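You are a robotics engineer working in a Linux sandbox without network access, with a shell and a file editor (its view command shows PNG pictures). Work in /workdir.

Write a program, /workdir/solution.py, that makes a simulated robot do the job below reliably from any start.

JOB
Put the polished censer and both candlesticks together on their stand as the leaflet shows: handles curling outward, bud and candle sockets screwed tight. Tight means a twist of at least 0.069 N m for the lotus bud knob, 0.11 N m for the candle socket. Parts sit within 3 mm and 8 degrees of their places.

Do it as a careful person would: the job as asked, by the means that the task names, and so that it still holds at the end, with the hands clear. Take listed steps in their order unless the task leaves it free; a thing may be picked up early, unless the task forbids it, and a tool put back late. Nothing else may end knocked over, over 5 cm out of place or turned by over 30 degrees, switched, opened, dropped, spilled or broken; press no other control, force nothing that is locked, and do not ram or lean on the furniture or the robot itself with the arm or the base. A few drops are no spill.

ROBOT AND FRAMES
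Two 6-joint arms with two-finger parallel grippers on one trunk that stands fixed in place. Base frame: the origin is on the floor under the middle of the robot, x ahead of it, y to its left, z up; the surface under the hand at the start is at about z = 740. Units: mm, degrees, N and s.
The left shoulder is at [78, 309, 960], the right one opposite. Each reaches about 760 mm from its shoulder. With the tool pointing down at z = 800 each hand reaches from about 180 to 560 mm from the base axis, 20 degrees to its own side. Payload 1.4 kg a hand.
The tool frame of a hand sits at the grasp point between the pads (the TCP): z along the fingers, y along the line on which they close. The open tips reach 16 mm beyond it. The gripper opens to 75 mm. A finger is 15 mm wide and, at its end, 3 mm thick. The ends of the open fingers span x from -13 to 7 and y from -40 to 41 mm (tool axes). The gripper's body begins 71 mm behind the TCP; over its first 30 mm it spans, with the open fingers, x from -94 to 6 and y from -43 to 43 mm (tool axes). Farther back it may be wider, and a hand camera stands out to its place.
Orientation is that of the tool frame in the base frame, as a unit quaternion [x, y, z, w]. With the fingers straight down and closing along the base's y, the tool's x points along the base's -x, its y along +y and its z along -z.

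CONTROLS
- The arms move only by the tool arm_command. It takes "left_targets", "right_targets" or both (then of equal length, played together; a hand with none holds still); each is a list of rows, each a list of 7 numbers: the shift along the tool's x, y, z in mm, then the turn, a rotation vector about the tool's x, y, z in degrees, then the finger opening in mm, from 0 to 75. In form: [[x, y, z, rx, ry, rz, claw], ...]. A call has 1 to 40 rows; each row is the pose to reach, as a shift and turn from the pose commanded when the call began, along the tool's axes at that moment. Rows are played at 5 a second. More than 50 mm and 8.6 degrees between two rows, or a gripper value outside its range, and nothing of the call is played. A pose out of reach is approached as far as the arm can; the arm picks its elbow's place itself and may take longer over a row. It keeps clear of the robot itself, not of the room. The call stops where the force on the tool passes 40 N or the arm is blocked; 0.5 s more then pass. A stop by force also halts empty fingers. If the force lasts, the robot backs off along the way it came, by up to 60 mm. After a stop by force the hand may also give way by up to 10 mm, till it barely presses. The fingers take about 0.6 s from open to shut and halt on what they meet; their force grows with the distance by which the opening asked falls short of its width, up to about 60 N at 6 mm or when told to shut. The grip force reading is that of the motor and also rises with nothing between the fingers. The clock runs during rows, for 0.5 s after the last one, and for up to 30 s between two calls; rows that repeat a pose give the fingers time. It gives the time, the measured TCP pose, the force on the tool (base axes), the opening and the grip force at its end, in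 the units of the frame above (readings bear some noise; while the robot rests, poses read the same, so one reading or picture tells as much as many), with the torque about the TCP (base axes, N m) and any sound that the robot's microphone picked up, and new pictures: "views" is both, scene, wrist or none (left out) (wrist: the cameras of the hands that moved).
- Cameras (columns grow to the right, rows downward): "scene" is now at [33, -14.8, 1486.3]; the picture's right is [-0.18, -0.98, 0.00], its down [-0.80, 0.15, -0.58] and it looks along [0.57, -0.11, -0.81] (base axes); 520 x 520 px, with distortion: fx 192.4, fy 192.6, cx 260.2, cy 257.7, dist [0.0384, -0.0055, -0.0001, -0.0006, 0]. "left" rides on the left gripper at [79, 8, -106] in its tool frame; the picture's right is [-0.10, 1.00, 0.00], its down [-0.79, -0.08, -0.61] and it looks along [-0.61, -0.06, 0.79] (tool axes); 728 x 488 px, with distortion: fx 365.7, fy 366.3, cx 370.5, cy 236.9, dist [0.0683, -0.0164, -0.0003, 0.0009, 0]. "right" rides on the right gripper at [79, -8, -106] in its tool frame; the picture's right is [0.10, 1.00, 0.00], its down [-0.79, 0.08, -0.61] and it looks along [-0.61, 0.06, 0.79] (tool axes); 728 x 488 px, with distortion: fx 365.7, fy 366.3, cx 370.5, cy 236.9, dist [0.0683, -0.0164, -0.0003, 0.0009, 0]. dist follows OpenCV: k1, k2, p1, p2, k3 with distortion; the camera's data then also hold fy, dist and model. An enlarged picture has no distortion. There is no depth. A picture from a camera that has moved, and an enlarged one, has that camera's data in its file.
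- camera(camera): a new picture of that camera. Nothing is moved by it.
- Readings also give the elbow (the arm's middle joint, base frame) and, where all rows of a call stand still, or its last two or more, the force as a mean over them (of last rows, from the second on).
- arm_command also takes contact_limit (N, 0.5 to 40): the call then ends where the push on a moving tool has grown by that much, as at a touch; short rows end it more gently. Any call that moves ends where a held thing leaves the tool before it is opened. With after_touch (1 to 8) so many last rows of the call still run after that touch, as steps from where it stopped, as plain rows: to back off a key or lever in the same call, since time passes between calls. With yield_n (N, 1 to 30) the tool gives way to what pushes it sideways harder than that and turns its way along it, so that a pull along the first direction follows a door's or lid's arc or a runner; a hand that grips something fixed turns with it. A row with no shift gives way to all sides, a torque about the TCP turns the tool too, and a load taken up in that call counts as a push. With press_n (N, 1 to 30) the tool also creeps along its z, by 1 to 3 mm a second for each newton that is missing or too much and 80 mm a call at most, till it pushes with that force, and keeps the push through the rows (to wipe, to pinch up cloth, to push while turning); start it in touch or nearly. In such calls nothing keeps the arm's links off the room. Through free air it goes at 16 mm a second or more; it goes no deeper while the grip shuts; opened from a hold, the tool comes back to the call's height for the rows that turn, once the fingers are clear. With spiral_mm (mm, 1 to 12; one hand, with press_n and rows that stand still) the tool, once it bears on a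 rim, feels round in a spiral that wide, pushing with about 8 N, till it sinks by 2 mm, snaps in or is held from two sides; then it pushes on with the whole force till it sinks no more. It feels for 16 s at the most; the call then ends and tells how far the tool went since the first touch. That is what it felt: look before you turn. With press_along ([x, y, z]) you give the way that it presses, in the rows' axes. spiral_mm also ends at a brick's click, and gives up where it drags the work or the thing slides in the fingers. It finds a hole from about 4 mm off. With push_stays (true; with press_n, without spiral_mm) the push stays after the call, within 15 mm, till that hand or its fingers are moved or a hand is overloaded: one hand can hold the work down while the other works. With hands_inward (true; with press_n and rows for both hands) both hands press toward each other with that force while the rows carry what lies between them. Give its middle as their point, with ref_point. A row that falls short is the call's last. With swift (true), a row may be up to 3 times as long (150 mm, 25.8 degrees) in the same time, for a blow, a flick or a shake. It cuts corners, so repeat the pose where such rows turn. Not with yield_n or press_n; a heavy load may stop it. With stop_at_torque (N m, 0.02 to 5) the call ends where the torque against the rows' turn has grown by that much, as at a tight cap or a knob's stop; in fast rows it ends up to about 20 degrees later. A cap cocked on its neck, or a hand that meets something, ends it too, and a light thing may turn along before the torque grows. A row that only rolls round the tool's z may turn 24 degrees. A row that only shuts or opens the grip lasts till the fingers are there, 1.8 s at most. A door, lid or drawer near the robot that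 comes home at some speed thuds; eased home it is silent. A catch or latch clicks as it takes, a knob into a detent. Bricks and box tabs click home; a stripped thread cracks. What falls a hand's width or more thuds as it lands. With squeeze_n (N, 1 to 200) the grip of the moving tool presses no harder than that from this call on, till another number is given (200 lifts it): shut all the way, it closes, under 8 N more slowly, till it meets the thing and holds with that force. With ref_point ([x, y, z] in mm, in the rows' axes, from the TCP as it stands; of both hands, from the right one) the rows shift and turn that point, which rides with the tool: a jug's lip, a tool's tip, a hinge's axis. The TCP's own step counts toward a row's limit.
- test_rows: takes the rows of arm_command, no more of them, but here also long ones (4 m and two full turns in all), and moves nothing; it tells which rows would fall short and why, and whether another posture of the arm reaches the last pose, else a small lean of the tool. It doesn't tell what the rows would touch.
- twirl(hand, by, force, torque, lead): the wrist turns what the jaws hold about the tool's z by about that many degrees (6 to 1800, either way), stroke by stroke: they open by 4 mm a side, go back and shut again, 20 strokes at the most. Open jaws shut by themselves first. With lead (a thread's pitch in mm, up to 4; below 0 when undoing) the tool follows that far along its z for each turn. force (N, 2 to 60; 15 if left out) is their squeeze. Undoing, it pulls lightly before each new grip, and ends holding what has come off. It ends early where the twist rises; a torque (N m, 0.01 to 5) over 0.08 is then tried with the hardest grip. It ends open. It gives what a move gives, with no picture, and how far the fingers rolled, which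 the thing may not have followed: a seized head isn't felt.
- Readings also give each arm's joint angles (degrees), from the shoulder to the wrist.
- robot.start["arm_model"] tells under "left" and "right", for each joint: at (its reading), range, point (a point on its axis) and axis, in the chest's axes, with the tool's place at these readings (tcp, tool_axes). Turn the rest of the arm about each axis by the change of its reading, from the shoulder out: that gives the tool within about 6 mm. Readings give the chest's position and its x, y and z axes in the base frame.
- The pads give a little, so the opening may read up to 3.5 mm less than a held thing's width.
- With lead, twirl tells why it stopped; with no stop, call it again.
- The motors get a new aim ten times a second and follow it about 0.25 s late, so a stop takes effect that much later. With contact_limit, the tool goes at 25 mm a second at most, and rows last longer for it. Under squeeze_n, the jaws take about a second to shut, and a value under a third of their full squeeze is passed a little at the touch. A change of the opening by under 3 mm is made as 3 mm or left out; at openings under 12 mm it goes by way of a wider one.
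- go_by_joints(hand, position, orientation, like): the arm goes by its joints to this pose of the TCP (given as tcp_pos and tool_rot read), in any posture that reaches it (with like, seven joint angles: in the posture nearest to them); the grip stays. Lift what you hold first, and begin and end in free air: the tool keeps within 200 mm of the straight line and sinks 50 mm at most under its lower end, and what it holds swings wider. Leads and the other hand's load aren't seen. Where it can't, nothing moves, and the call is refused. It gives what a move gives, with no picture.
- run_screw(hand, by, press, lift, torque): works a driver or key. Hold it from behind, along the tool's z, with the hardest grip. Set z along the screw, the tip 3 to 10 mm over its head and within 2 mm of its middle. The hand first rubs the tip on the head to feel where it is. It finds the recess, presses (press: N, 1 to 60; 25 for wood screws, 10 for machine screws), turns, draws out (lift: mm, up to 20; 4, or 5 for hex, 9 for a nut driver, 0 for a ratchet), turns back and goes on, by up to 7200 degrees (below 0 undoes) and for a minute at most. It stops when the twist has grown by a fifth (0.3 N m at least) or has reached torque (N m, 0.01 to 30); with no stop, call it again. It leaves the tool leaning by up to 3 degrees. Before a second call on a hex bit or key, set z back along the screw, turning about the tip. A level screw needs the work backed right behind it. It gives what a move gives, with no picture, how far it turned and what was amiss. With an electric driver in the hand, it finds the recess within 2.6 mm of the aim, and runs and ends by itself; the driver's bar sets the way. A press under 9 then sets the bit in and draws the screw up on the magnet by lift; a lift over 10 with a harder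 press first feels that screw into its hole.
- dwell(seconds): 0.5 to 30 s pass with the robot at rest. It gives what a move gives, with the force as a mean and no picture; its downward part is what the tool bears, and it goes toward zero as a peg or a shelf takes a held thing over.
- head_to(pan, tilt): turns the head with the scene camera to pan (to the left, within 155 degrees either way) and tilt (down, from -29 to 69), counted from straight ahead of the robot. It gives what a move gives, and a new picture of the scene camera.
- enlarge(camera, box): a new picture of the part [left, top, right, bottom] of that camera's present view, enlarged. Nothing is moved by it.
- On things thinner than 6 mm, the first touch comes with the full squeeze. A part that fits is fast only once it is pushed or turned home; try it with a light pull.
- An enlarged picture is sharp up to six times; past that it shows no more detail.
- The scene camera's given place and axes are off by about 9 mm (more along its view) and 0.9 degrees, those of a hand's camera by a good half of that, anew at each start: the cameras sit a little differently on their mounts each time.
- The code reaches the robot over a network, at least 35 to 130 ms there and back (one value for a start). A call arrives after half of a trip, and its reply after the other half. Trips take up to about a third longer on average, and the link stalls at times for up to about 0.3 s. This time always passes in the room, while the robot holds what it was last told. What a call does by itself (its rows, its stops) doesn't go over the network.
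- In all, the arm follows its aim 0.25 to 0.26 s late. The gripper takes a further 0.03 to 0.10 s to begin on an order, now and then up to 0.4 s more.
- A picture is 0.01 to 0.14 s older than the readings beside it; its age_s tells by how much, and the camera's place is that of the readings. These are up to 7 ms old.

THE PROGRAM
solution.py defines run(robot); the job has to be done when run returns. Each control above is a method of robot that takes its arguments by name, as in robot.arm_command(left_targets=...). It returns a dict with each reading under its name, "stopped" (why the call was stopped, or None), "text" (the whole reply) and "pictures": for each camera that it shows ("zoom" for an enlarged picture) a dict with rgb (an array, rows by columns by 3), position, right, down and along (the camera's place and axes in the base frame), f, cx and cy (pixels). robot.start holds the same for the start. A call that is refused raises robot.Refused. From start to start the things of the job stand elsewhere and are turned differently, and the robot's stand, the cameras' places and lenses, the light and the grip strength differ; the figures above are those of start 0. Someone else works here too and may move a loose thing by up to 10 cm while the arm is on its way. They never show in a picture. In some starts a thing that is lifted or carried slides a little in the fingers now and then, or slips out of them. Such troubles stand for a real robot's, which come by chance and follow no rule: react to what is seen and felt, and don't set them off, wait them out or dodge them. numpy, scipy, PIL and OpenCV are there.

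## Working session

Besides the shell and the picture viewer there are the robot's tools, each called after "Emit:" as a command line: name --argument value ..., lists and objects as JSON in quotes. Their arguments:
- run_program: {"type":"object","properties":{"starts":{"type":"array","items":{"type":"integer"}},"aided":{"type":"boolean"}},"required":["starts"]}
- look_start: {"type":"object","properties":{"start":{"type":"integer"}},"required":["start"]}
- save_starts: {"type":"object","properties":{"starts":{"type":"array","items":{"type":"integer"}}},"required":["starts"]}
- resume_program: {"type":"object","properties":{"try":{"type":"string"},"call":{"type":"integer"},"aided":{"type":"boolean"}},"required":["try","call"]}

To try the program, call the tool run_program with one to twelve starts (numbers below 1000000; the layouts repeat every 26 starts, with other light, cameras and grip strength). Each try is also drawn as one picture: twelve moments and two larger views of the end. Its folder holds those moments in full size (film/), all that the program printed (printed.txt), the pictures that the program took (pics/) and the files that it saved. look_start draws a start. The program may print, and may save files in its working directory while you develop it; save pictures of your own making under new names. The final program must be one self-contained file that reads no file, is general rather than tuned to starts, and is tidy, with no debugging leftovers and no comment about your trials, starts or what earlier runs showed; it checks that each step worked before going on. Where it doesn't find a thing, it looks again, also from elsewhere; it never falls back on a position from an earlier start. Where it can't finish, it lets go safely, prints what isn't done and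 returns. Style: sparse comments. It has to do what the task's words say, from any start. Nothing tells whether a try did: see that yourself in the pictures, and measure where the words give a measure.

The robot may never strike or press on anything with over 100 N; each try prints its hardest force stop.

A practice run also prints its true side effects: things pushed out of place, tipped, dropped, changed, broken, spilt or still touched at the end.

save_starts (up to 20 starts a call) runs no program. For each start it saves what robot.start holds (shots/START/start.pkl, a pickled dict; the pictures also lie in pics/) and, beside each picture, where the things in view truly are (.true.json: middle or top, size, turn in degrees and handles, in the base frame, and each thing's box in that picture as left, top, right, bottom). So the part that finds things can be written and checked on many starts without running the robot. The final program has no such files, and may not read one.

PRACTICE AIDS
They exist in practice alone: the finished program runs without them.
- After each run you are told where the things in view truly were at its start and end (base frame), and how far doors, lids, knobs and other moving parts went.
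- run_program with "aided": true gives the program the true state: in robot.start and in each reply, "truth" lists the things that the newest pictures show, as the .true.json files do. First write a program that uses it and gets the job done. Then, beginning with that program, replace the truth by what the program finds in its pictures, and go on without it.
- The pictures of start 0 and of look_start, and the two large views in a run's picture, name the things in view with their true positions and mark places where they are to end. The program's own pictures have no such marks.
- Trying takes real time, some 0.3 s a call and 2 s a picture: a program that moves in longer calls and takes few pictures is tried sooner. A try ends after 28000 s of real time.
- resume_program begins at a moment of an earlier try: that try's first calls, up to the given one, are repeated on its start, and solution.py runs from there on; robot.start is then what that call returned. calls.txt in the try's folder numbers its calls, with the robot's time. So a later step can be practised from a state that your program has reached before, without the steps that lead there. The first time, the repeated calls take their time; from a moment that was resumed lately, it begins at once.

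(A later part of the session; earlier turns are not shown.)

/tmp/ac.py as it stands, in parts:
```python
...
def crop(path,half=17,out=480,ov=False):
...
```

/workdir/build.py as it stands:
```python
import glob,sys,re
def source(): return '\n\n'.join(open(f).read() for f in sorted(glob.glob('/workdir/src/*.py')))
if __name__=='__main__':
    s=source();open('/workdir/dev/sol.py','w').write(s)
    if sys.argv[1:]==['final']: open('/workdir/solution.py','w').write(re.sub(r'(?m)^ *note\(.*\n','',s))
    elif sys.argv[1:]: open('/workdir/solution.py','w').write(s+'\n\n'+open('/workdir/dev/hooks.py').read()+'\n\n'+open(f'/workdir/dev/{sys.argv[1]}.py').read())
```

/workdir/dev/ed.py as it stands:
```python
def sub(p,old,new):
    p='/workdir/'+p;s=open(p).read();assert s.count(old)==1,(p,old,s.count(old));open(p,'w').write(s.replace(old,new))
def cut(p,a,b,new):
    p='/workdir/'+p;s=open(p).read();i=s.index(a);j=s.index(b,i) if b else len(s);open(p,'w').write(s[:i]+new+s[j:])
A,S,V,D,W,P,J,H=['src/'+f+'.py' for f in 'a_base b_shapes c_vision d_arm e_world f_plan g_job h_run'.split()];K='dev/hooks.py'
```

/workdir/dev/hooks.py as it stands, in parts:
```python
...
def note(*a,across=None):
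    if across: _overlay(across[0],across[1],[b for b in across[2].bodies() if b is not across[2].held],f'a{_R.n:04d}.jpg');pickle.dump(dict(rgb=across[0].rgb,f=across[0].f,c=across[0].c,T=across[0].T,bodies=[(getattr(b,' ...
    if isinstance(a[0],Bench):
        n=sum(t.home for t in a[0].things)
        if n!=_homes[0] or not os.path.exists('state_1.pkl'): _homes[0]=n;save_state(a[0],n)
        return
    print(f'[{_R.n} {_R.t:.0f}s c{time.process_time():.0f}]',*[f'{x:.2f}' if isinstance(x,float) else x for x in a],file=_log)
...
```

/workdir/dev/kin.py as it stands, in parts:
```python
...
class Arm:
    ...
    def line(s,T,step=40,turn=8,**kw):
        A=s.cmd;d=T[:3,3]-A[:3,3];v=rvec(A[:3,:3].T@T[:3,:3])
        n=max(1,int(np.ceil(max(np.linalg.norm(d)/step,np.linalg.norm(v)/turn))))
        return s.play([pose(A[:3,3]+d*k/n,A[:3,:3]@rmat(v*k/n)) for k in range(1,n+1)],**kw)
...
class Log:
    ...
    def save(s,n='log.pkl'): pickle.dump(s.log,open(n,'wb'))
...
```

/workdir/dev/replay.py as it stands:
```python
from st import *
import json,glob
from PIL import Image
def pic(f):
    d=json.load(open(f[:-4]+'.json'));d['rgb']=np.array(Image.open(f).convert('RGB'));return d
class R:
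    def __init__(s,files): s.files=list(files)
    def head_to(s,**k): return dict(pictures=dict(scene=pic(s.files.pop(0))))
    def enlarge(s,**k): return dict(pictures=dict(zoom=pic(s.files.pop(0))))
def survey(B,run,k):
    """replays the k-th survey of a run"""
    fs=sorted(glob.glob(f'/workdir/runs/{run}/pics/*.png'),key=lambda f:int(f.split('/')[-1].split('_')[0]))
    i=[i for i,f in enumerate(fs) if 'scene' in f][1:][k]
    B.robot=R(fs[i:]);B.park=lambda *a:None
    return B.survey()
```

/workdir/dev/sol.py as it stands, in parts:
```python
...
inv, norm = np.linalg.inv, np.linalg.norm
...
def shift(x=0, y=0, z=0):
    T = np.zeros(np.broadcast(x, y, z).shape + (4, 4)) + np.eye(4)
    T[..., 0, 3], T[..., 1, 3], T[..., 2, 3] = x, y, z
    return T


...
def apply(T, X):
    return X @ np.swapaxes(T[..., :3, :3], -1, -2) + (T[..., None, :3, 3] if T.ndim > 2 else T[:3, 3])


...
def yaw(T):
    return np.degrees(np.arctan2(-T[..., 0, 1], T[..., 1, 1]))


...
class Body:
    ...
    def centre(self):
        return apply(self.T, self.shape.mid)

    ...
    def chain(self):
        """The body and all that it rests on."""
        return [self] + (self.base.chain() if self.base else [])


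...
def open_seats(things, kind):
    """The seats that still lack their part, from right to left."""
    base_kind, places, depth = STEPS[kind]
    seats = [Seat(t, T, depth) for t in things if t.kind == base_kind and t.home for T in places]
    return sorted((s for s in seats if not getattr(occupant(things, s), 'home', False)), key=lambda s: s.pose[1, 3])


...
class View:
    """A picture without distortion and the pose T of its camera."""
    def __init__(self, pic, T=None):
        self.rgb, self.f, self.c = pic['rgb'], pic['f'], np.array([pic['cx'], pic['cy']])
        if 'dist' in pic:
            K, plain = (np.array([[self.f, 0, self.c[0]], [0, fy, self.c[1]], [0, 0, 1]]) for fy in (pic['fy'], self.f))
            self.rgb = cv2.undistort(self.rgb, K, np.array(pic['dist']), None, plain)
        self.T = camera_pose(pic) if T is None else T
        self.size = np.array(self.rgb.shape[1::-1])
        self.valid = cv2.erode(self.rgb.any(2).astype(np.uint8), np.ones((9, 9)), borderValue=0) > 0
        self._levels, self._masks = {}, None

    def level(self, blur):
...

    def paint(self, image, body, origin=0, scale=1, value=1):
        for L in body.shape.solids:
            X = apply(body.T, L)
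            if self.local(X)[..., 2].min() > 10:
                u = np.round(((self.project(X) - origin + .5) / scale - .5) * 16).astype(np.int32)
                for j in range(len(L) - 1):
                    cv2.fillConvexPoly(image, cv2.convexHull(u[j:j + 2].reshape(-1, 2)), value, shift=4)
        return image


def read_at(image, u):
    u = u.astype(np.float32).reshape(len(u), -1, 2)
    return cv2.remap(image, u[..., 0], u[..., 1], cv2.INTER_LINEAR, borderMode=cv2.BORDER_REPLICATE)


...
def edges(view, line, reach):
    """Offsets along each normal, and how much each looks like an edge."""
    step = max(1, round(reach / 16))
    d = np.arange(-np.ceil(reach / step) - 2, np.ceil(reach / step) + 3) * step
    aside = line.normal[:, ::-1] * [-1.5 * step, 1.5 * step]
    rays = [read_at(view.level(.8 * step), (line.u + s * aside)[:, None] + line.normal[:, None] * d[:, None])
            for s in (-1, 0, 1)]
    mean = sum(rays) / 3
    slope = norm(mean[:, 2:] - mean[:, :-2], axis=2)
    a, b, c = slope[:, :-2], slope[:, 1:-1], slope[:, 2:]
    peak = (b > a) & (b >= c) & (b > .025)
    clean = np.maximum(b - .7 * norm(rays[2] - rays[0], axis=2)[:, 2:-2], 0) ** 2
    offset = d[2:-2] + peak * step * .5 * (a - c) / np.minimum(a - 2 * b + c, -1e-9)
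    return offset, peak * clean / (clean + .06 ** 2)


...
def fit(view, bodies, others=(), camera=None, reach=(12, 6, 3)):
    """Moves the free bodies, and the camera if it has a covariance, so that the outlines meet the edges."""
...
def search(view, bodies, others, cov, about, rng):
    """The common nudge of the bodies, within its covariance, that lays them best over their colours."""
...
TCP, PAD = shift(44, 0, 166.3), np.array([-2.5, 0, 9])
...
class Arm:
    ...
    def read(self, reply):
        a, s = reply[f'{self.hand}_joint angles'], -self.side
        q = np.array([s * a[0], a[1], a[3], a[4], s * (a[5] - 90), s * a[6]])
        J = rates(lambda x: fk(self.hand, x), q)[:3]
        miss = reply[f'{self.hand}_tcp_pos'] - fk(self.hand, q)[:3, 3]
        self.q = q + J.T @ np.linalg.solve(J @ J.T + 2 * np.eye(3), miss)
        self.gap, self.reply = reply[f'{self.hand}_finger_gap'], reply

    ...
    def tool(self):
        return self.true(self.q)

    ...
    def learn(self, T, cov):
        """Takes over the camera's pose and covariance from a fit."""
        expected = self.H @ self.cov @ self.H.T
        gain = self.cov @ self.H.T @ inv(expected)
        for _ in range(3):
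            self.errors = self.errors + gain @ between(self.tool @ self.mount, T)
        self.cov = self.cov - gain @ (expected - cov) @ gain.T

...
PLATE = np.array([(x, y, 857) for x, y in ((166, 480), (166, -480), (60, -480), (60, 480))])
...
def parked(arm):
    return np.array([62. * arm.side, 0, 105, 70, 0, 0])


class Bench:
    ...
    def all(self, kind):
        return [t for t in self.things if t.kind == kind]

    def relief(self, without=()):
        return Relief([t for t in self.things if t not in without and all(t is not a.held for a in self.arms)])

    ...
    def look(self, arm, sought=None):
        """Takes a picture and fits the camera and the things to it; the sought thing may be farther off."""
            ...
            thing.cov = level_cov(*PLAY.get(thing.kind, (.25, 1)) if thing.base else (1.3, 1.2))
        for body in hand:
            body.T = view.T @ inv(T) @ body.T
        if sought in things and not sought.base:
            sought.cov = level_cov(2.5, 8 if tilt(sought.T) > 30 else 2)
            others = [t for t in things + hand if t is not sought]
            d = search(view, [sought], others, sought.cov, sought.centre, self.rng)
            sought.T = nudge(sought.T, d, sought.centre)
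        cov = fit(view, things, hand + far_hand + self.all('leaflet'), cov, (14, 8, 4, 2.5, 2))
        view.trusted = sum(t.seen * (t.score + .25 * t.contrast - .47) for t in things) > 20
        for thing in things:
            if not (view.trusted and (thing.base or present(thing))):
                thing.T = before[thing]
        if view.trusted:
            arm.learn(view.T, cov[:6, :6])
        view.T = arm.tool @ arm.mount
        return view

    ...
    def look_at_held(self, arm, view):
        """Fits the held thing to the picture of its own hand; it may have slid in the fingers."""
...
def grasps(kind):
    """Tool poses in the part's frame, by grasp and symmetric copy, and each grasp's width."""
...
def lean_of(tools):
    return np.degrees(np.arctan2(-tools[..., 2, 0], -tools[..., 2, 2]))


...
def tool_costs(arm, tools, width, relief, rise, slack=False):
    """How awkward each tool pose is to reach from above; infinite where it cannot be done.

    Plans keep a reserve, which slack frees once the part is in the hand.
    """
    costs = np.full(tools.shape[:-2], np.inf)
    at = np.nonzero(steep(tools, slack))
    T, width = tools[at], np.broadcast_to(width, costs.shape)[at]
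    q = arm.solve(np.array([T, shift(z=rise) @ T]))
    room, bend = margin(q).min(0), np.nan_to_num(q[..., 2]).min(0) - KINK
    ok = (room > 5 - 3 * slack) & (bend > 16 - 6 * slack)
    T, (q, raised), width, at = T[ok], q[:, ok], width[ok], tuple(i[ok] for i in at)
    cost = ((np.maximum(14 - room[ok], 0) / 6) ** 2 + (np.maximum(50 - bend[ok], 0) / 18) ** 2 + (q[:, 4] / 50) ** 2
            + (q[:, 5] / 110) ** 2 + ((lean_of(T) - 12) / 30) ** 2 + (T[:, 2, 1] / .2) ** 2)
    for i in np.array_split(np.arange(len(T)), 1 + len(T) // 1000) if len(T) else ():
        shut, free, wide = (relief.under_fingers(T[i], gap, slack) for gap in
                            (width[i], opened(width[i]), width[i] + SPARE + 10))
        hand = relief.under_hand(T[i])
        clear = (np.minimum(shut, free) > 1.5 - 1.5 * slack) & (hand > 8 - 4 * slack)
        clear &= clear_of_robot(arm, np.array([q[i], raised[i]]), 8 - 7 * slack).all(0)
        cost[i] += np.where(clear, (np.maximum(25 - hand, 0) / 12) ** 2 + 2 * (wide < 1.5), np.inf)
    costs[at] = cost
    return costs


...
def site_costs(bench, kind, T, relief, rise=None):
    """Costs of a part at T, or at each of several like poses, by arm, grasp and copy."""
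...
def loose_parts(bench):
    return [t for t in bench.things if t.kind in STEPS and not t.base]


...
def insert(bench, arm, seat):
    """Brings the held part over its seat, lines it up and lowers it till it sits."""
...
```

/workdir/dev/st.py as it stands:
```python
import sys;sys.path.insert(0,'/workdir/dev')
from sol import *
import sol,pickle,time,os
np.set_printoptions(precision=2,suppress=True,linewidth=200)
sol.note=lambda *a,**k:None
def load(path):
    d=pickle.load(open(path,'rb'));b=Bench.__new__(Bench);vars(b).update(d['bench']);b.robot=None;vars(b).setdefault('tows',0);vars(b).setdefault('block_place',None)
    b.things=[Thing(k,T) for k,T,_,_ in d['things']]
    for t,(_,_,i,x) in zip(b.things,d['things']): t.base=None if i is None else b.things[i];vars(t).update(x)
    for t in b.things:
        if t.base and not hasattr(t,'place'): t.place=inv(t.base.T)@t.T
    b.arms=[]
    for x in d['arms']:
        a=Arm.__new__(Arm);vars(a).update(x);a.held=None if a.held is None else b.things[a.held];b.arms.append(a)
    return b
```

View /tmp/m.png

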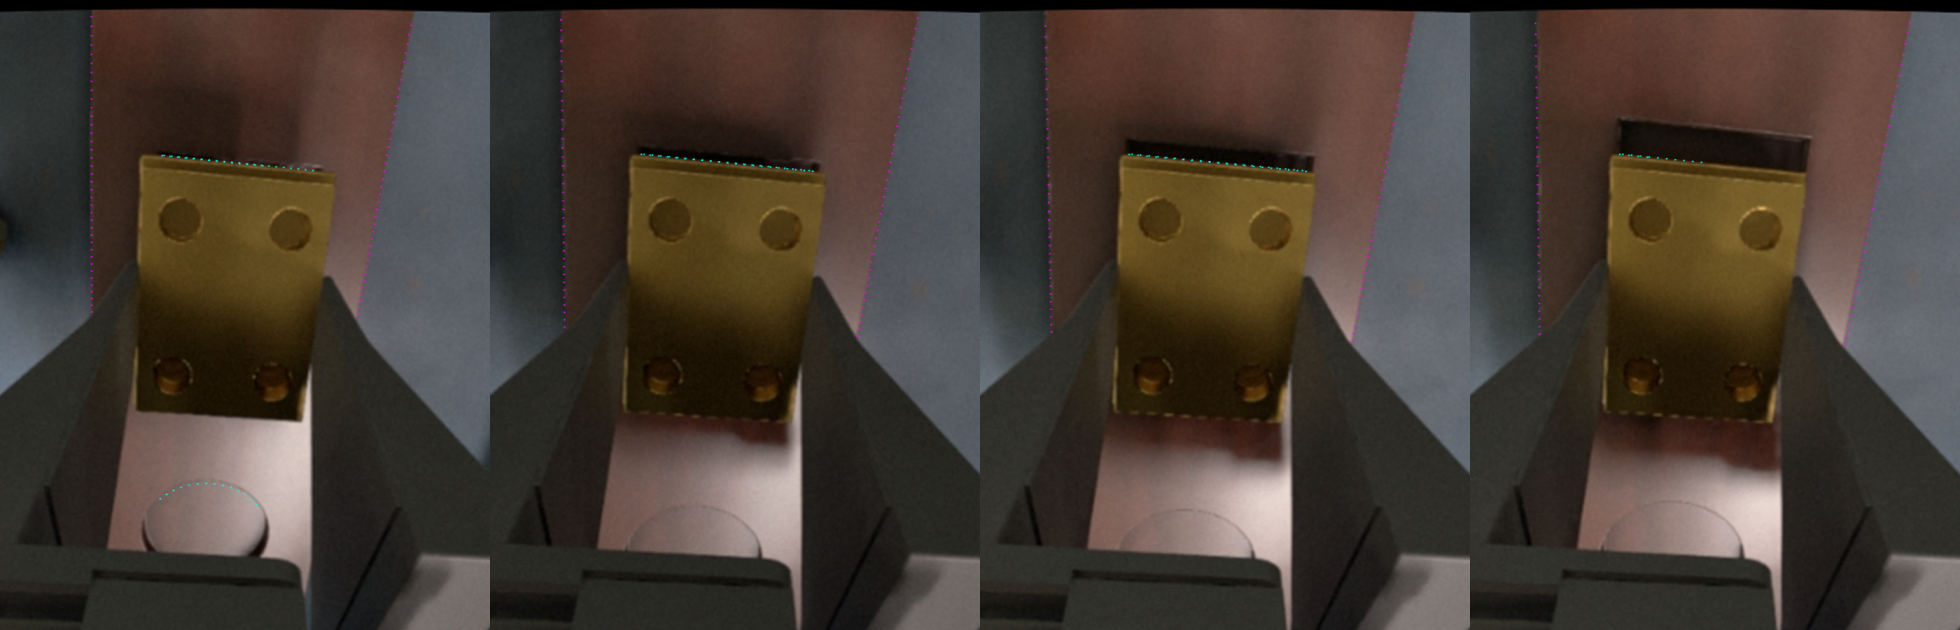

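```bash
cd /workdir && cp dev/sol.py dev/sol_old.py && python - <<'E'
import sys;sys.path.insert(0,'dev')
from ed import *
sub(V,'''    peak = (b > a) & (b >= c) & (b > .025)
''','''    peak = (b > a) & (b >= c) & (b > .025)
    if view.front is not None:
        peak &= read_at(view.front, line.u[:, None] + line.normal[:, None] * d[2:-2, None]) == 0
''')
sub(V,'''        self._levels, self._masks = {}, None
''','''        self.front, self._levels, self._masks = None, {}, None
''')
sub(V,'''    def paint(self, image''','''    def behind(self, body):
        """The view without a body in the foreground, whose outline would pass for an edge of what lies beyond it."""
        view = copy(self)
        view.front = cv2.dilate(self.paint(np.zeros(self.valid.shape, np.uint8), body), np.ones((5, 5)))
        view.valid = self.valid & (view.front == 0)
        return view

    def paint(self, image''')
sub(W,'''        cov = fit(view, things, hand + far_hand + self.all('leaflet'), cov, (14, 8, 4, 2.5, 2))
''','''        beyond = view.behind(arm.held) if arm.held else view
        cov = fit(beyond, things, hand + far_hand + self.all('leaflet'), cov, (14, 8, 4, 2.5, 2))
''')
sub(W,"            arm.learn(view.T, cov[:6, :6])","            arm.learn(beyond.T, cov[:6, :6])")
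sub(P,'''    for i in np.array_split(''','''    # The robot's base plate may come between the hand's camera and the part.
    pad, eye = apply(T, PAD), apply(T, arm.mount[:3, 3]) + (0, 0, rise)
    crossing = pad[:, 0] + (eye - pad)[:, 0] * ((PLATE[0, 2] - pad[:, 2]) / (eye - pad)[:, 2]).clip(0, 1)
    cost += np.maximum(PLATE[0, 0] + 15 - crossing, 0) / 4
    for i in np.array_split(''')
E
python build.py && cd dev && OPENBLAS_NUM_THREADS=1 python t_69.py; grep -n "def apply" -A4 ../src/a_base.py
cat > t_beh.py <<'E'
from replay import *
import re
def plays(run):
    f=open(f'/workdir/runs/{run}/plays.pkl','rb');out=[]
    try:
        while 1: out.append(pickle.load(f))
    except EOFError: return out
class RR:
    def camera(s,camera): return dict(pictures={camera:pic(s.f)})
behind=View.behind
for run in sys.argv[1:]:
    P=plays(run);L=open(f'/workdir/runs/{run}/log.txt').read().split('\n')
    fs=sorted([f for f in glob.glob(f'/workdir/runs/{run}/pics/*t.png') if '/000_' not in f],key=lambda f:int(f.split('/')[-1].split('_')[0]))
    ev=[];k=0;state=None;steps={}
    for i,l in enumerate(L):
        m=re.match(r'\[(\d+) \S+ \S+\] (\w+) (\w+)?',l)
        if not m: continue
        n=int(m[1])
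        if m[2]=='STATE': state=m[3]
        if m[2]=='look':
            nxt=' '.join(L[i+1:i+4]);h=re.search(rf'\[{n} \S+ \S+\] held (\w+)',nxt)
            if state: steps.setdefault(state,[]).append((n,m[3],fs[k],h and h[1],bool(re.search(rf'\[{n} \S+ \S+\] entry',nxt))))
            k+=1
    for state,looks in steps.items():
        kinds={x[3] for x in looks if x[3]}
        if len(kinds)!=1 or not any(x[4] for x in looks) or 'handle' in kinds: continue
        kind=kinds.pop();out=[]
        for variant in (lambda s,b:s),behind:
            View.behind=variant
            B=load(f'/workdir/runs/{run}/state_{state}.pkl');B.robot=RR();part=None;sc=[]
            for n,hand,f,held,entry in looks:
                arm=B.arms[hand=='right'];p=[p for p in P if p['n']<=n and p['hand']==hand][-1]
                for a in B.arms: a.q=parked(a);a.held=None
                arm.q,arm.gap=p['q'],p['gap'];B.robot.f=f
                if held:
                    if part is None: part=min([t for t in B.all(kind) if not t.home],key=lambda t:norm(t.centre-arm.tool[:3,3]))
                    arm.held=part;arm.grip=arm.gripped=p['grip']
                v=B.look(arm)
                if held: B.look_at_held(arm,v)
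                if entry:
                    seat=min(open_seats([t for t in B.things if t is not part],kind),key=lambda s:norm((s.pose-part.T)[:3,3]))
                    out.append(((part.T-seat.pose)[:3,3],seat.base.score,max(t.score+.5*t.contrast for t in B.things if t.chain()[-1] is seat.base.chain()[-1]),v.trusted));break
        print(run[-7:],kind.ljust(6),*[f'{o[0].round(1)} {o[1]:.2f} {o[2]:.2f} {o[3]}' for o in out],'diff %.2f'%norm(out[0][0]-out[1][0]),flush=True)
E
export OPENBLAS_NUM_THREADS=1; (timeout 240 python t_beh.py 056_start30 056_start34 056_start36 > /tmp/a.txt 2>&1 & timeout 240 python t_beh.py 056_start32 056_start35 056_start38 > /tmp/b.txt 2>&1; wait); cat /tmp/a.txt /tmp/b.txt
```

```text
after survey [ 0.66  7.56  0.   -0.   -0.   -0.26]
190 [ 0.3 -0.5  0.  -0.   0.   0. ] 0.67 463 socket [0. 0.] held [-108.76 -169.87   10.  ]
193 [ 0.  -0.7  0.  -0.   0.  -0.2] 0.58 779 socket [-1.67  0.31] held [ 0.98  0.92 30.09]
195 [ 0.   0.4  0.  -0.   0.  -0.3] 0.82 718 socket [-2.16 -0.01] held [-0.04  1.33 12.1 ]
203 [ 0.4  0.5  0.  -0.   0.  -0.3] 0.83 759 socket [-1.63  0.4 ] held [0.09 3.25 7.48]
209 [ 0.1  1.   0.  -0.   0.  -0.2] 0.82 765 socket [-2.03  0.99] held [1.24 4.26 8.09]
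215 [ 0.1  0.8  0.  -0.   0.  -0.1] 0.82 791 socket [-2.12  0.95] held [0.61 6.19 7.19]
220 [ 0.7  0.4  0.  -0.   0.  -0.3] 0.79 840 socket [-1.45  0.25] held [-0.61  7.82  7.36]
226 [ 0.   0.3  0.  -0.   0.  -0. ] 0.74 812 socket [-2.51 -0.14] held [0.14 8.2  4.82]
229 [ 0.5  0.9  0.  -0.   0.  -0.3] 0.63 937 socket [-1.43  0.09] held [-0.32  9.97 28.05]
61:def apply(T, X):
62-    return X @ np.swapaxes(T[..., :3, :3], -1, -2) + (T[..., None, :3, 3] if T.ndim > 2 else T[:3, 3])
63-
64-
65-def nudge(T, d, about=None):
start30 plinth [-0.2 -0.1  3.8] 0.82 1.14 True [-0.2  0.2  3.8] 0.84 1.16 True diff 0.23
start30 bowl   [-1.1 -0.8  1.6] 0.58 0.97 True [-0.8 -0.7  1.7] 0.59 0.98 True diff 0.30
start30 lid    [-1.1 -0.5  0.5] 0.68 0.96 True [-1.1 -0.5  0.4] 0.69 0.97 True diff 0.03
start30 bud    [ 0.4 -0.   5.7] 0.69 1.07 True [ 0.4 -0.   5.7] 0.69 1.07 True diff 0.01
start30 foot   [-0.7 -0.4  0.5] 0.79 1.01 True [-0.7 -0.4  0.5] 0.83 1.04 True diff 0.06
start30 foot   [-0.1 -0.5  3. ] 0.80 1.22 True [-0.1 -0.5  3.1] 0.81 1.25 True diff 0.05
start30 stem   [-1.8 -0.7 67.7] 0.73 1.07 True [-1.8 -0.7 67.7] 0.74 1.07 True diff 0.01
start30 stem   [-0.6  0.3 69.5] 0.73 1.08 True [-0.6  0.3 69.5] 0.73 1.09 True diff 0.01
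start30 dish   [-0.6 -0.2 14.2] 0.75 1.13 True [-0.6 -0.2 14.2] 0.76 1.15 True diff 0.01
start30 dish   [-0.7  0.1 14.7] 0.68 1.10 True [-0.7  0.1 14.7] 0.72 1.13 True diff 0.03
start30 socket [0.7 0.3 4. ] 0.66 1.24 True [0.7 0.3 3.9] 0.67 1.24 True diff 0.01
start30 socket [0.6 0.2 3.9] 0.74 1.37 True [0.6 0.2 3.9] 0.75 1.37 True diff 0.01
start34 bowl   [-1.1 -1.   2.8] 0.64 1.04 True [-1.1 -1.1  2.7] 0.63 1.04 True diff 0.15
start34 lid    [-1.   0.5  1.6] 0.62 1.05 True [-1.   0.5  1.5] 0.64 1.06 True diff 0.03
start34 bud    [-0.1 -0.3  6.7] 0.69 1.24 True [-0.1 -0.3  6.7] 0.69 1.24 True diff 0.02
start34 foot   [-0.3 -0.3  3.1] 0.73 0.79 True [-0.3 -0.4  3.1] 0.73 0.79 True diff 0.07
start34 foot   [-0.7  0.5  2.8] 0.65 0.93 True [-0.7  0.6  2.7] 0.68 0.93 True diff 0.09
start34 stem   [-0.7 -0.5 69. ] 0.77 1.05 True [-0.7 -0.5 69.1] 0.77 1.05 True diff 0.02
start34 stem   [-1.3  0.8 68.8] 0.57 1.05 True [-1.3  0.8 68.8] 0.59 1.05 True diff 0.01
start34 dish   [-0.5 -0.4 14.8] 0.72 1.13 True [-0.5 -0.4 14.9] 0.77 1.13 True diff 0.03
start34 dish   [-0.5  0.6 13.7] 0.78 1.20 True [-0.5  0.6 13.7] 0.82 1.23 True diff 0.07
start34 socket [0.1 0.4 4.9] 0.80 1.18 True [0.1 0.4 4.9] 0.81 1.19 True diff 0.01
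start34 socket [ 0.8 -0.4  6.6] 0.72 1.13 True [ 0.8 -0.4  6.6] 0.74 1.15 True diff 0.00
start36 bowl   [-0.   0.   1.5] 0.53 1.10 True [-0.   0.1  1.5] 0.53 1.12 True diff 0.04
start36 lid    [-0.4 -0.2  1.5] 0.62 1.08 True [-0.4 -0.2  1.4] 0.64 1.08 True diff 0.10
start36 bud    [-0.8 -0.8  4.7] 0.63 0.95 True [-0.8 -0.8  4.7] 0.62 0.94 True diff 0.02
start36 foot   [-0.3 -0.3  3. ] 0.75 0.96 True [-0.3 -0.3  3. ] 0.77 0.98 True diff 0.05
start36 foot   [-0.6  0.6  3.1] 0.72 1.10 True [-0.7  0.6  3.1] 0.73 1.11 True diff 0.07
start36 stem   [-1.1  0.2 67.8] 0.74 1.03 True [-1.1  0.2 67.8] 0.75 1.04 True diff 0.01
start36 stem   [-1.   0.6 67.4] 0.77 1.16 True [-1.   0.6 67.4] 0.78 1.16 True diff 0.01
start36 dish   [-0.8 -0.2 14.3] 0.72 1.09 True [-0.7 -0.2 14.2] 0.74 1.09 True diff 0.03
start36 dish   [-0.4  0.3 15.2] 0.77 1.18 True [-0.4  0.4 15.2] 0.81 1.22 True diff 0.07
start36 socket [0.3 0.4 4.8] 0.71 1.15 True [0.3 0.4 4.8] 0.71 1.15 True diff 0.00
start36 socket [ 0.4 -0.3  4.1] 0.75 1.14 True [ 0.4 -0.3  4.1] 0.75 1.14 True diff 0.02
start32 bowl   [-0.5  0.1  2.6] 0.58 1.09 True [-0.9  0.2  2.6] 0.56 1.10 True diff 0.40
start32 lid    [-0.9  0.5  2. ] 0.66 1.07 True [-0.9  0.5  2. ] 0.68 1.07 True diff 0.02
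start32 bud    [ 1.  -0.4  3. ] 0.68 1.08 True [ 1.  -0.4  3. ] 0.68 1.08 True diff 0.00
start32 foot   [-0.1 -0.5  3.3] 0.80 0.92 True [-0.2 -0.5  3.4] 0.83 0.92 True diff 0.11
start32 foot   [-1.   0.2  2.8] 0.78 1.19 True [-1.   0.3  2.8] 0.83 1.20 True diff 0.06
start32 stem   [-0.6  0.3 68.6] 0.71 1.30 True [-0.6  0.3 68.6] 0.71 1.30 True diff 0.00
start32 stem   [-3.5  0.2 69.9] 0.89 1.41 True [-4.2  0.3 69.9] 0.91 1.37 True diff 0.73
start32 dish   [-0.1  0.1 13.4] 0.69 1.11 True [-0.1  0.1 13.4] 0.70 1.11 True diff 0.02
start32 dish   [-0.7  0.1 14.7] 0.80 1.22 True [-0.7  0.1 14.8] 0.82 1.25 True diff 0.02
start32 socket [ 0.6 -0.2  5.8] 0.70 1.12 True [ 0.6 -0.2  5.8] 0.70 1.12 True diff 0.00
start32 socket [-0.3 -0.   7.2] 0.77 1.29 True [-0.3 -0.   7.2] 0.78 1.29 True diff 0.01
start35 bowl   [ 0.1 -0.9 -0.7] 0.58 1.11 True [ 0.1 -1.  -0.7] 0.59 1.11 True diff 0.05
start35 lid    [-0.6 -1.3  2.6] 0.62 1.09 True [-0.6 -1.3  2.6] 0.64 1.09 True diff 0.04
start35 bud    [ 0.4 -0.3  3.9] 0.68 1.25 True [ 0.4 -0.3  3.9] 0.68 1.25 True diff 0.01
start35 foot   [-1.1 -0.5  1.5] 0.78 0.91 True [-1.1 -0.6  1.5] 0.81 0.94 True diff 0.04
start35 foot   [-0.9  0.2  1.9] 0.71 1.15 True [-0.9  0.3  1.8] 0.74 1.15 True diff 0.12
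start35 stem   [-1.1  0.9 63.8] 0.74 1.28 True [-1.1  0.9 63.8] 0.75 1.28 True diff 0.00
start35 stem   [-0.4 -0.7 66.3] 0.74 1.44 True [-0.4 -0.7 66.3] 0.75 1.44 True diff 0.01
start35 dish   [-0.2  0.4 11.3] 0.73 1.21 True [-0.2  0.4 11.4] 0.75 1.21 True diff 0.03
start35 dish   [-0.1 -0.8 12.7] 0.71 1.42 True [-0.1 -0.8 12.7] 0.74 1.42 True diff 0.01
start35 socket [0.4 0.3 3.7] 0.67 1.12 True [0.4 0.3 3.7] 0.67 1.12 True diff 0.00
start35 socket [-0.6 -0.1  6.4] 0.79 1.22 True [-0.6 -0.1  6.4] 0.79 1.22 True diff 0.01
start38 bowl   [-1.1 -0.1  3. ] 0.61 0.89 True [-1.1 -0.1  3. ] 0.62 0.90 True diff 0.04
start38 lid    [-1.2  0.   2.3] 0.57 1.16 True [-1.2  0.1  2.2] 0.60 1.16 True diff 0.08
start38 bud    [-0.1 -0.1  5. ] 0.65 1.19 True [-0.1 -0.1  5. ] 0.65 1.19 True diff 0.01
start38 foot   [-0.2 -0.1  3.3] 0.75 1.12 True [-0.2 -0.2  3.3] 0.75 1.12 True diff 0.07
start38 foot   [ 0.6 -0.2  4.7] 0.72 1.44 True [ 0.7 -0.1  4.7] 0.72 1.44 True diff 0.07
start38 stem   [-0.7 -0.7 69.6] 0.78 1.04 True [-0.7 -0.7 69.6] 0.79 1.05 True diff 0.02
start38 stem   [-1.4  0.3 69. ] 0.77 1.33 True [-1.4  0.3 69. ] 0.78 1.33 True diff 0.02
start38 dish   [-0.5  0.8 12.7] 0.78 1.20 True [-0.5  0.8 12.7] 0.81 1.23 True diff 0.01
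start38 dish   [-0.5  0.2 15. ] 0.71 1.24 True [-0.5  0.2 15. ] 0.73 1.23 True diff 0.06
start38 socket [ 0.4 -0.2  5.3] 0.78 1.19 True [ 0.4 -0.2  5.3] 0.79 1.19 True diff 0.02
start38 socket [0.4 0.1 5.7] 0.71 1.17 True [0.4 0.1 5.7] 0.71 1.17 True diff 0.00
```

```bash
cd /workdir && python - <<'E'
import sys;sys.path.insert(0,'dev')
from ed import *
sub(P,'''    pad, eye = apply(T, PAD), apply(T, arm.mount[:3, 3]) + (0, 0, rise)
    crossing = pad[:, 0] + (eye - pad)[:, 0] * ((PLATE[0, 2] - pad[:, 2]) / (eye - pad)[:, 2]).clip(0, 1)
''','''    pad, sight = (T @ shift(*PAD))[:, :3, 3], T[:, :3, :3] @ (arm.mount[:3, 3] - PAD) + (0, 0, rise)
    crossing = pad[:, 0] + sight[:, 0] * ((PLATE[0, 2] - pad[:, 2]) / np.maximum(sight[:, 2], 1)).clip(0, 1)
''')
E
python build.py && cd dev && cat > t_74c.py <<'E'
import sys,importlib
sys.modules['sol']=importlib.import_module(sys.argv[1])
from st import *
import glob
fs=glob.glob('/workdir/runs/068*/state_cal.pkl')+['/workdir/runs/069_start74/state_1.pkl']+[f for f in sorted(glob.glob('/workdir/runs/0[45]*/state_1.pkl')) if f.split('/')[-2][:3] in('048','049','054','056')]
for f in fs:
    B=load(f)
    for a in B.arms: a.held=None
    out=[]
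    B.setbacks=2*('06' in f)
    for t in loose_parts(B):
        if t.centre[0]<330:
            c=site_costs(B,t.kind,t.T,B.relief([t]));a,g,k=np.unravel_index(c.argmin(),c.shape);T=t.T@grasps(t.kind)[0][g,k]
            out.append(f'{t.kind}{t.centre[0]:.0f}:{c.min():.1f}/{a}/{lean_of(T):.0f}/{yaw(T):.0f}')
    print(f[14:25],*out,flush=True)
E
export OPENBLAS_NUM_THREADS=1; (python t_74c.py sol > /tmp/a.txt 2>&1 & python t_74c.py sol_old > /tmp/b.txt 2>&1; wait); diff /tmp/b.txt /tmp/a.txt; wc -l /tmp/a.txt
```

```text
2,3c2,3
< 068_start74 dish304:0.1/1/5/-0 stem246:0.3/0/-0/-45 plinth203:1.9/1/-25/7 lid189:16.6/0/-15/15 socket185:16.6/0/-15/-8
< 069_start74 dish304:0.1/1/10/-1 stem246:0.2/0/10/-75 plinth202:1.8/1/-20/8 socket184:16.8/0/-20/-9
---
> 068_start74 dish304:0.1/1/5/-0 stem246:0.3/0/-0/-45 plinth203:1.9/1/-25/7 lid189:17.8/1/-25/15 socket185:21.0/1/-20/-8
> 069_start74 dish304:0.1/1/10/-1 stem246:0.2/0/10/-75 plinth202:1.8/1/-20/8 socket184:21.7/0/-20/-9
19 /tmp/a.txt
```

```bash
cd /workdir && python build.py final && cp solution.py dev/final_v3.py && python dev/lint.py | head; grep -c "note(" solution.py
```

```text
undefined set()
result unused grip
result unused insert
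result unused centre
result unused worth
result unused tool
result unused lower
2136 lines
0
```

Emit:
run_program --starts '[100,51,52]'

```text
start 100: the program ran to its end; ended at 1532 s after 920 calls; force stops 0; side effects: none; picture: runs/070_start100/film.png
truly, at the start (base frame, mm): altar stand middle [317.0, -106.0, 752.0], turned -89.0 degrees; censer plinth middle [208.0, -273.0, 751.0], turned -173.0 degrees; censer bowl middle [426.0, -406.0, 774.0], turned 144.0 degrees; censer lid middle [196.0, -139.0, 758.0], turned 173.0 degrees; censer handle middle [413.0, 212.0, 779.0], turned 17.0 degrees; candlestick foot middle [534.0, 52.0, 794.0], turned -31.0 degrees; candlestick stem middle [254.0, 178.0, 767.0], turned -113.0 degrees; wax dish middle [378.0, 344.0, 746.0], turned -135.0 degrees; censer handle middle [429.0, 158.0, 779.0], turned 17.0 degrees; candlestick foot middle [340.0, -556.0, 794.0], turned 51.0 degrees; candlestick stem middle [405.0, -202.0, 767.0], turned -106.0 degrees; wax dish middle [308.0, -365.0, 746.0], turned -177.0 degrees; lotus bud knob middle [401.0, 61.0, 750.0], turned 2.0 degrees; candle socket middle [192.0, 42.0, 751.0], turned 81.0 degrees; candle socket middle [417.0, -105.0, 751.0], turned 168.0 degrees; handle block middle [412.0, 182.0, 751.0], turned -73.0 degrees
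truly, at the end (base frame, mm): altar stand middle [317.0, -106.0, 752.0], turned -89.0 degrees; censer plinth middle [317.0, -106.0, 769.0], turned -89.0 degrees; censer bowl middle [317.0, -106.0, 807.0], turned -91.0 degrees; censer lid middle [318.0, -106.0, 854.0], turned 69.0 degrees; censer handle middle [316.0, -160.0, 843.0], turned -91.0 degrees; candlestick foot middle [314.0, 9.0, 812.0], turned 13.0 degrees; wax dish middle [314.0, 8.0, 853.0], turned -119.0 degrees; censer handle middle [318.0, -52.0, 843.0], turned 90.0 degrees; candlestick foot middle [319.0, -221.0, 812.0], turned -141.0 degrees; candlestick stem middle [319.0, -221.0, 819.0], turned -63.0 degrees; wax dish middle [320.0, -221.0, 853.0], turned -25.0 degrees; lotus bud knob middle [318.0, -106.0, 879.0], turned 152.0 degrees; candle socket middle [319.0, -221.0, 872.0], turned 91.0 degrees; candle socket middle [314.0, 9.0, 872.0], turned -94.0 degrees
the bud is tight at 0.12 N m
the socket is tight at 0.21 N m
the socket is tight at 0.23 N m
The set is assembled.

start 51: the program ran to its end; ended at 1439 s after 854 calls; force stops 0; side effects: none; picture: runs/070_start51/film.png
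truly, at the start (base frame, mm): altar stand middle [485.0, -50.0, 752.0], turned -90.0 degrees; censer plinth middle [573.0, 164.0, 751.0], turned -125.0 degrees; censer lid middle [665.0, -285.0, 758.0], turned -86.0 degrees; censer handle middle [570.0, 333.0, 779.0], turned 0.0 degrees; candlestick foot middle [380.0, 341.0, 794.0], turned 127.0 degrees; candlestick stem middle [469.0, 245.0, 767.0], turned -172.0 degrees; wax dish middle [342.0, 150.0, 746.0], turned 61.0 degrees; censer handle middle [570.0, 277.0, 779.0], turned 0.0 degrees; candlestick foot middle [616.0, -6.0, 794.0], turned -176.0 degrees; candlestick stem middle [340.0, -206.0, 767.0], turned 105.0 degrees; wax dish middle [350.0, -425.0, 746.0], turned -22.0 degrees; lotus bud knob middle [351.0, -97.0, 750.0], turned 67.0 degrees; candle socket middle [656.0, 369.0, 751.0], turned -35.0 degrees; candle socket middle [608.0, -186.0, 751.0], turned -37.0 degrees; handle block middle [560.0, 305.0, 751.0], turned -90.0 degrees
truly, at the end (base frame, mm): altar stand middle [411.0, 16.0, 752.0], turned -108.0 degrees; censer plinth middle [410.0, 15.0, 769.0], turned -108.0 degrees; censer bowl middle [410.0, 16.0, 807.0], turned -109.0 degrees; censer lid middle [409.0, 16.0, 854.0], turned 109.0 degrees; censer handle middle [427.0, 67.0, 843.0], turned 70.0 degrees; candlestick foot middle [374.0, -93.0, 812.0], turned -177.0 degrees; candlestick stem middle [446.0, 125.0, 819.0], turned -13.0 degrees; wax dish middle [445.0, 125.0, 853.0], turned -155.0 degrees; censer handle middle [393.0, -35.0, 843.0], turned -108.0 degrees; candlestick foot middle [446.0, 125.0, 812.0], turned 11.0 degrees; candlestick stem middle [374.0, -93.0, 819.0], turned -156.0 degrees; wax dish middle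 [374.0, -93.0, 853.0], turned 108.0 degrees; lotus bud knob middle [409.0, 16.0, 879.0], turned 140.0 degrees; candle socket middle [446.0, 125.0, 872.0], turned 111.0 degrees; candle socket middle [374.0, -93.0, 872.0], turned 20.0 degrees
the bud is tight at 0.13 N m
the socket is tight at 0.23 N m
the socket is tight at 0.18 N m
The set is assembled.

start 52: the program ran to its end; ended at 1705 s after 997 calls; force stops 0; side effects: none; picture: runs/070_start52/film.png
truly, at the start (base frame, mm): altar stand middle [634.0, -49.0, 752.0], turned -97.0 degrees; censer plinth middle [408.0, 304.0, 751.0], turned 5.0 degrees; censer bowl middle [572.0, -463.0, 774.0], turned 90.0 degrees; censer lid middle [501.0, 55.0, 758.0], turned -157.0 degrees; censer handle middle [618.0, 252.0, 779.0], turned -2.0 degrees; candlestick foot middle [513.0, -102.0, 794.0], turned 141.0 degrees; candlestick stem middle [495.0, 242.0, 767.0], turned 169.0 degrees; wax dish middle [386.0, 209.0, 746.0], turned -134.0 degrees; censer handle middle [616.0, 196.0, 779.0], turned -2.0 degrees; candlestick foot middle [383.0, -489.0, 794.0], turned -44.0 degrees; candlestick stem middle [343.0, -189.0, 767.0], turned 106.0 degrees; wax dish middle [641.0, -325.0, 746.0], turned 60.0 degrees; lotus bud knob middle [359.0, -1.0, 750.0], turned -153.0 degrees; candle socket middle [499.0, 126.0, 751.0], turned 10.0 degrees; candle socket middle [429.0, -265.0, 751.0], turned 83.0 degrees
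truly, at the end (base frame, mm): altar stand middle [365.0, 163.0, 752.0], turned -94.0 degrees; censer plinth middle [364.0, 162.0, 769.0], turned 85.0 degrees; censer bowl middle [364.0, 162.0, 807.0], turned 84.0 degrees; censer lid middle [365.0, 162.0, 854.0], turned -16.0 degrees; censer handle middle [359.0, 109.0, 843.0], turned -94.0 degrees; candlestick foot middle [355.0, 48.0, 812.0], turned -147.0 degrees; wax dish middle [356.0, 48.0, 853.0], turned -88.0 degrees; censer handle middle [370.0, 216.0, 843.0], turned 84.0 degrees; candlestick foot middle [372.0, 278.0, 812.0], turned 145.0 degrees; candlestick stem middle [373.0, 277.0, 819.0], turned -135.0 degrees; wax dish middle [373.0, 278.0, 853.0], turned -158.0 degrees; lotus bud knob middle [365.0, 162.0, 879.0], turned -50.0 degrees; candle socket middle [372.0, 278.0, 872.0], turned 79.0 degrees; candle socket middle [355.0, 48.0, 872.0], turned -94.0 degrees
the bud is tight at 0.20 N m
the socket is tight at 0.23 N m
the socket is tight at 0.29 N m
The set is assembled.
```

```bash
cd /workdir; python - <<'E'
from PIL import Image
ims=[Image.open(f'/workdir/runs/070_start{s}/film.png').crop((120,600,520,1000)).resize((700,700),Image.LANCZOS) for s in (100,52)]
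M=Image.new('RGB',(1400,700))
for i,m in enumerate(ims): M.paste(m,(700*i,0))
M.save('/tmp/m.png')
import glob
for s in 100,52: print(sorted(glob.glob(f'/workdir/runs/070_start{s}/pics/*.png'),key=lambda f:int(f.split('/')[-1].split('_')[0]))[-10:])
E
```

```text
['/workdir/runs/070_start100/pics/967_right.png', '/workdir/runs/070_start100/pics/970_scene.png', '/workdir/runs/070_start100/pics/971_zoom.png', '/workdir/runs/070_start100/pics/972_zoom.png', '/workdir/runs/070_start100/pics/973_zoom.png', '/workdir/runs/070_start100/pics/974_zoom.png', '/workdir/runs/070_start100/pics/975_zoom.png', '/workdir/runs/070_start100/pics/976_zoom.png', '/workdir/runs/070_start100/pics/977_zoom.png', '/workdir/runs/070_start100/pics/978_zoom.png']
['/workdir/runs/070_start52/pics/1043_left.png', '/workdir/runs/070_start52/pics/1046_scene.png', '/workdir/runs/070_start52/pics/1047_zoom.png', '/workdir/runs/070_start52/pics/1048_zoom.png', '/workdir/runs/070_start52/pics/1049_zoom.png', '/workdir/runs/070_start52/pics/1050_zoom.png', '/workdir/runs/070_start52/pics/1051_zoom.png', '/workdir/runs/070_start52/pics/1052_zoom.png', '/workdir/runs/070_start52/pics/1053_zoom.png', '/workdir/runs/070_start52/pics/1054_zoom.png']
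```

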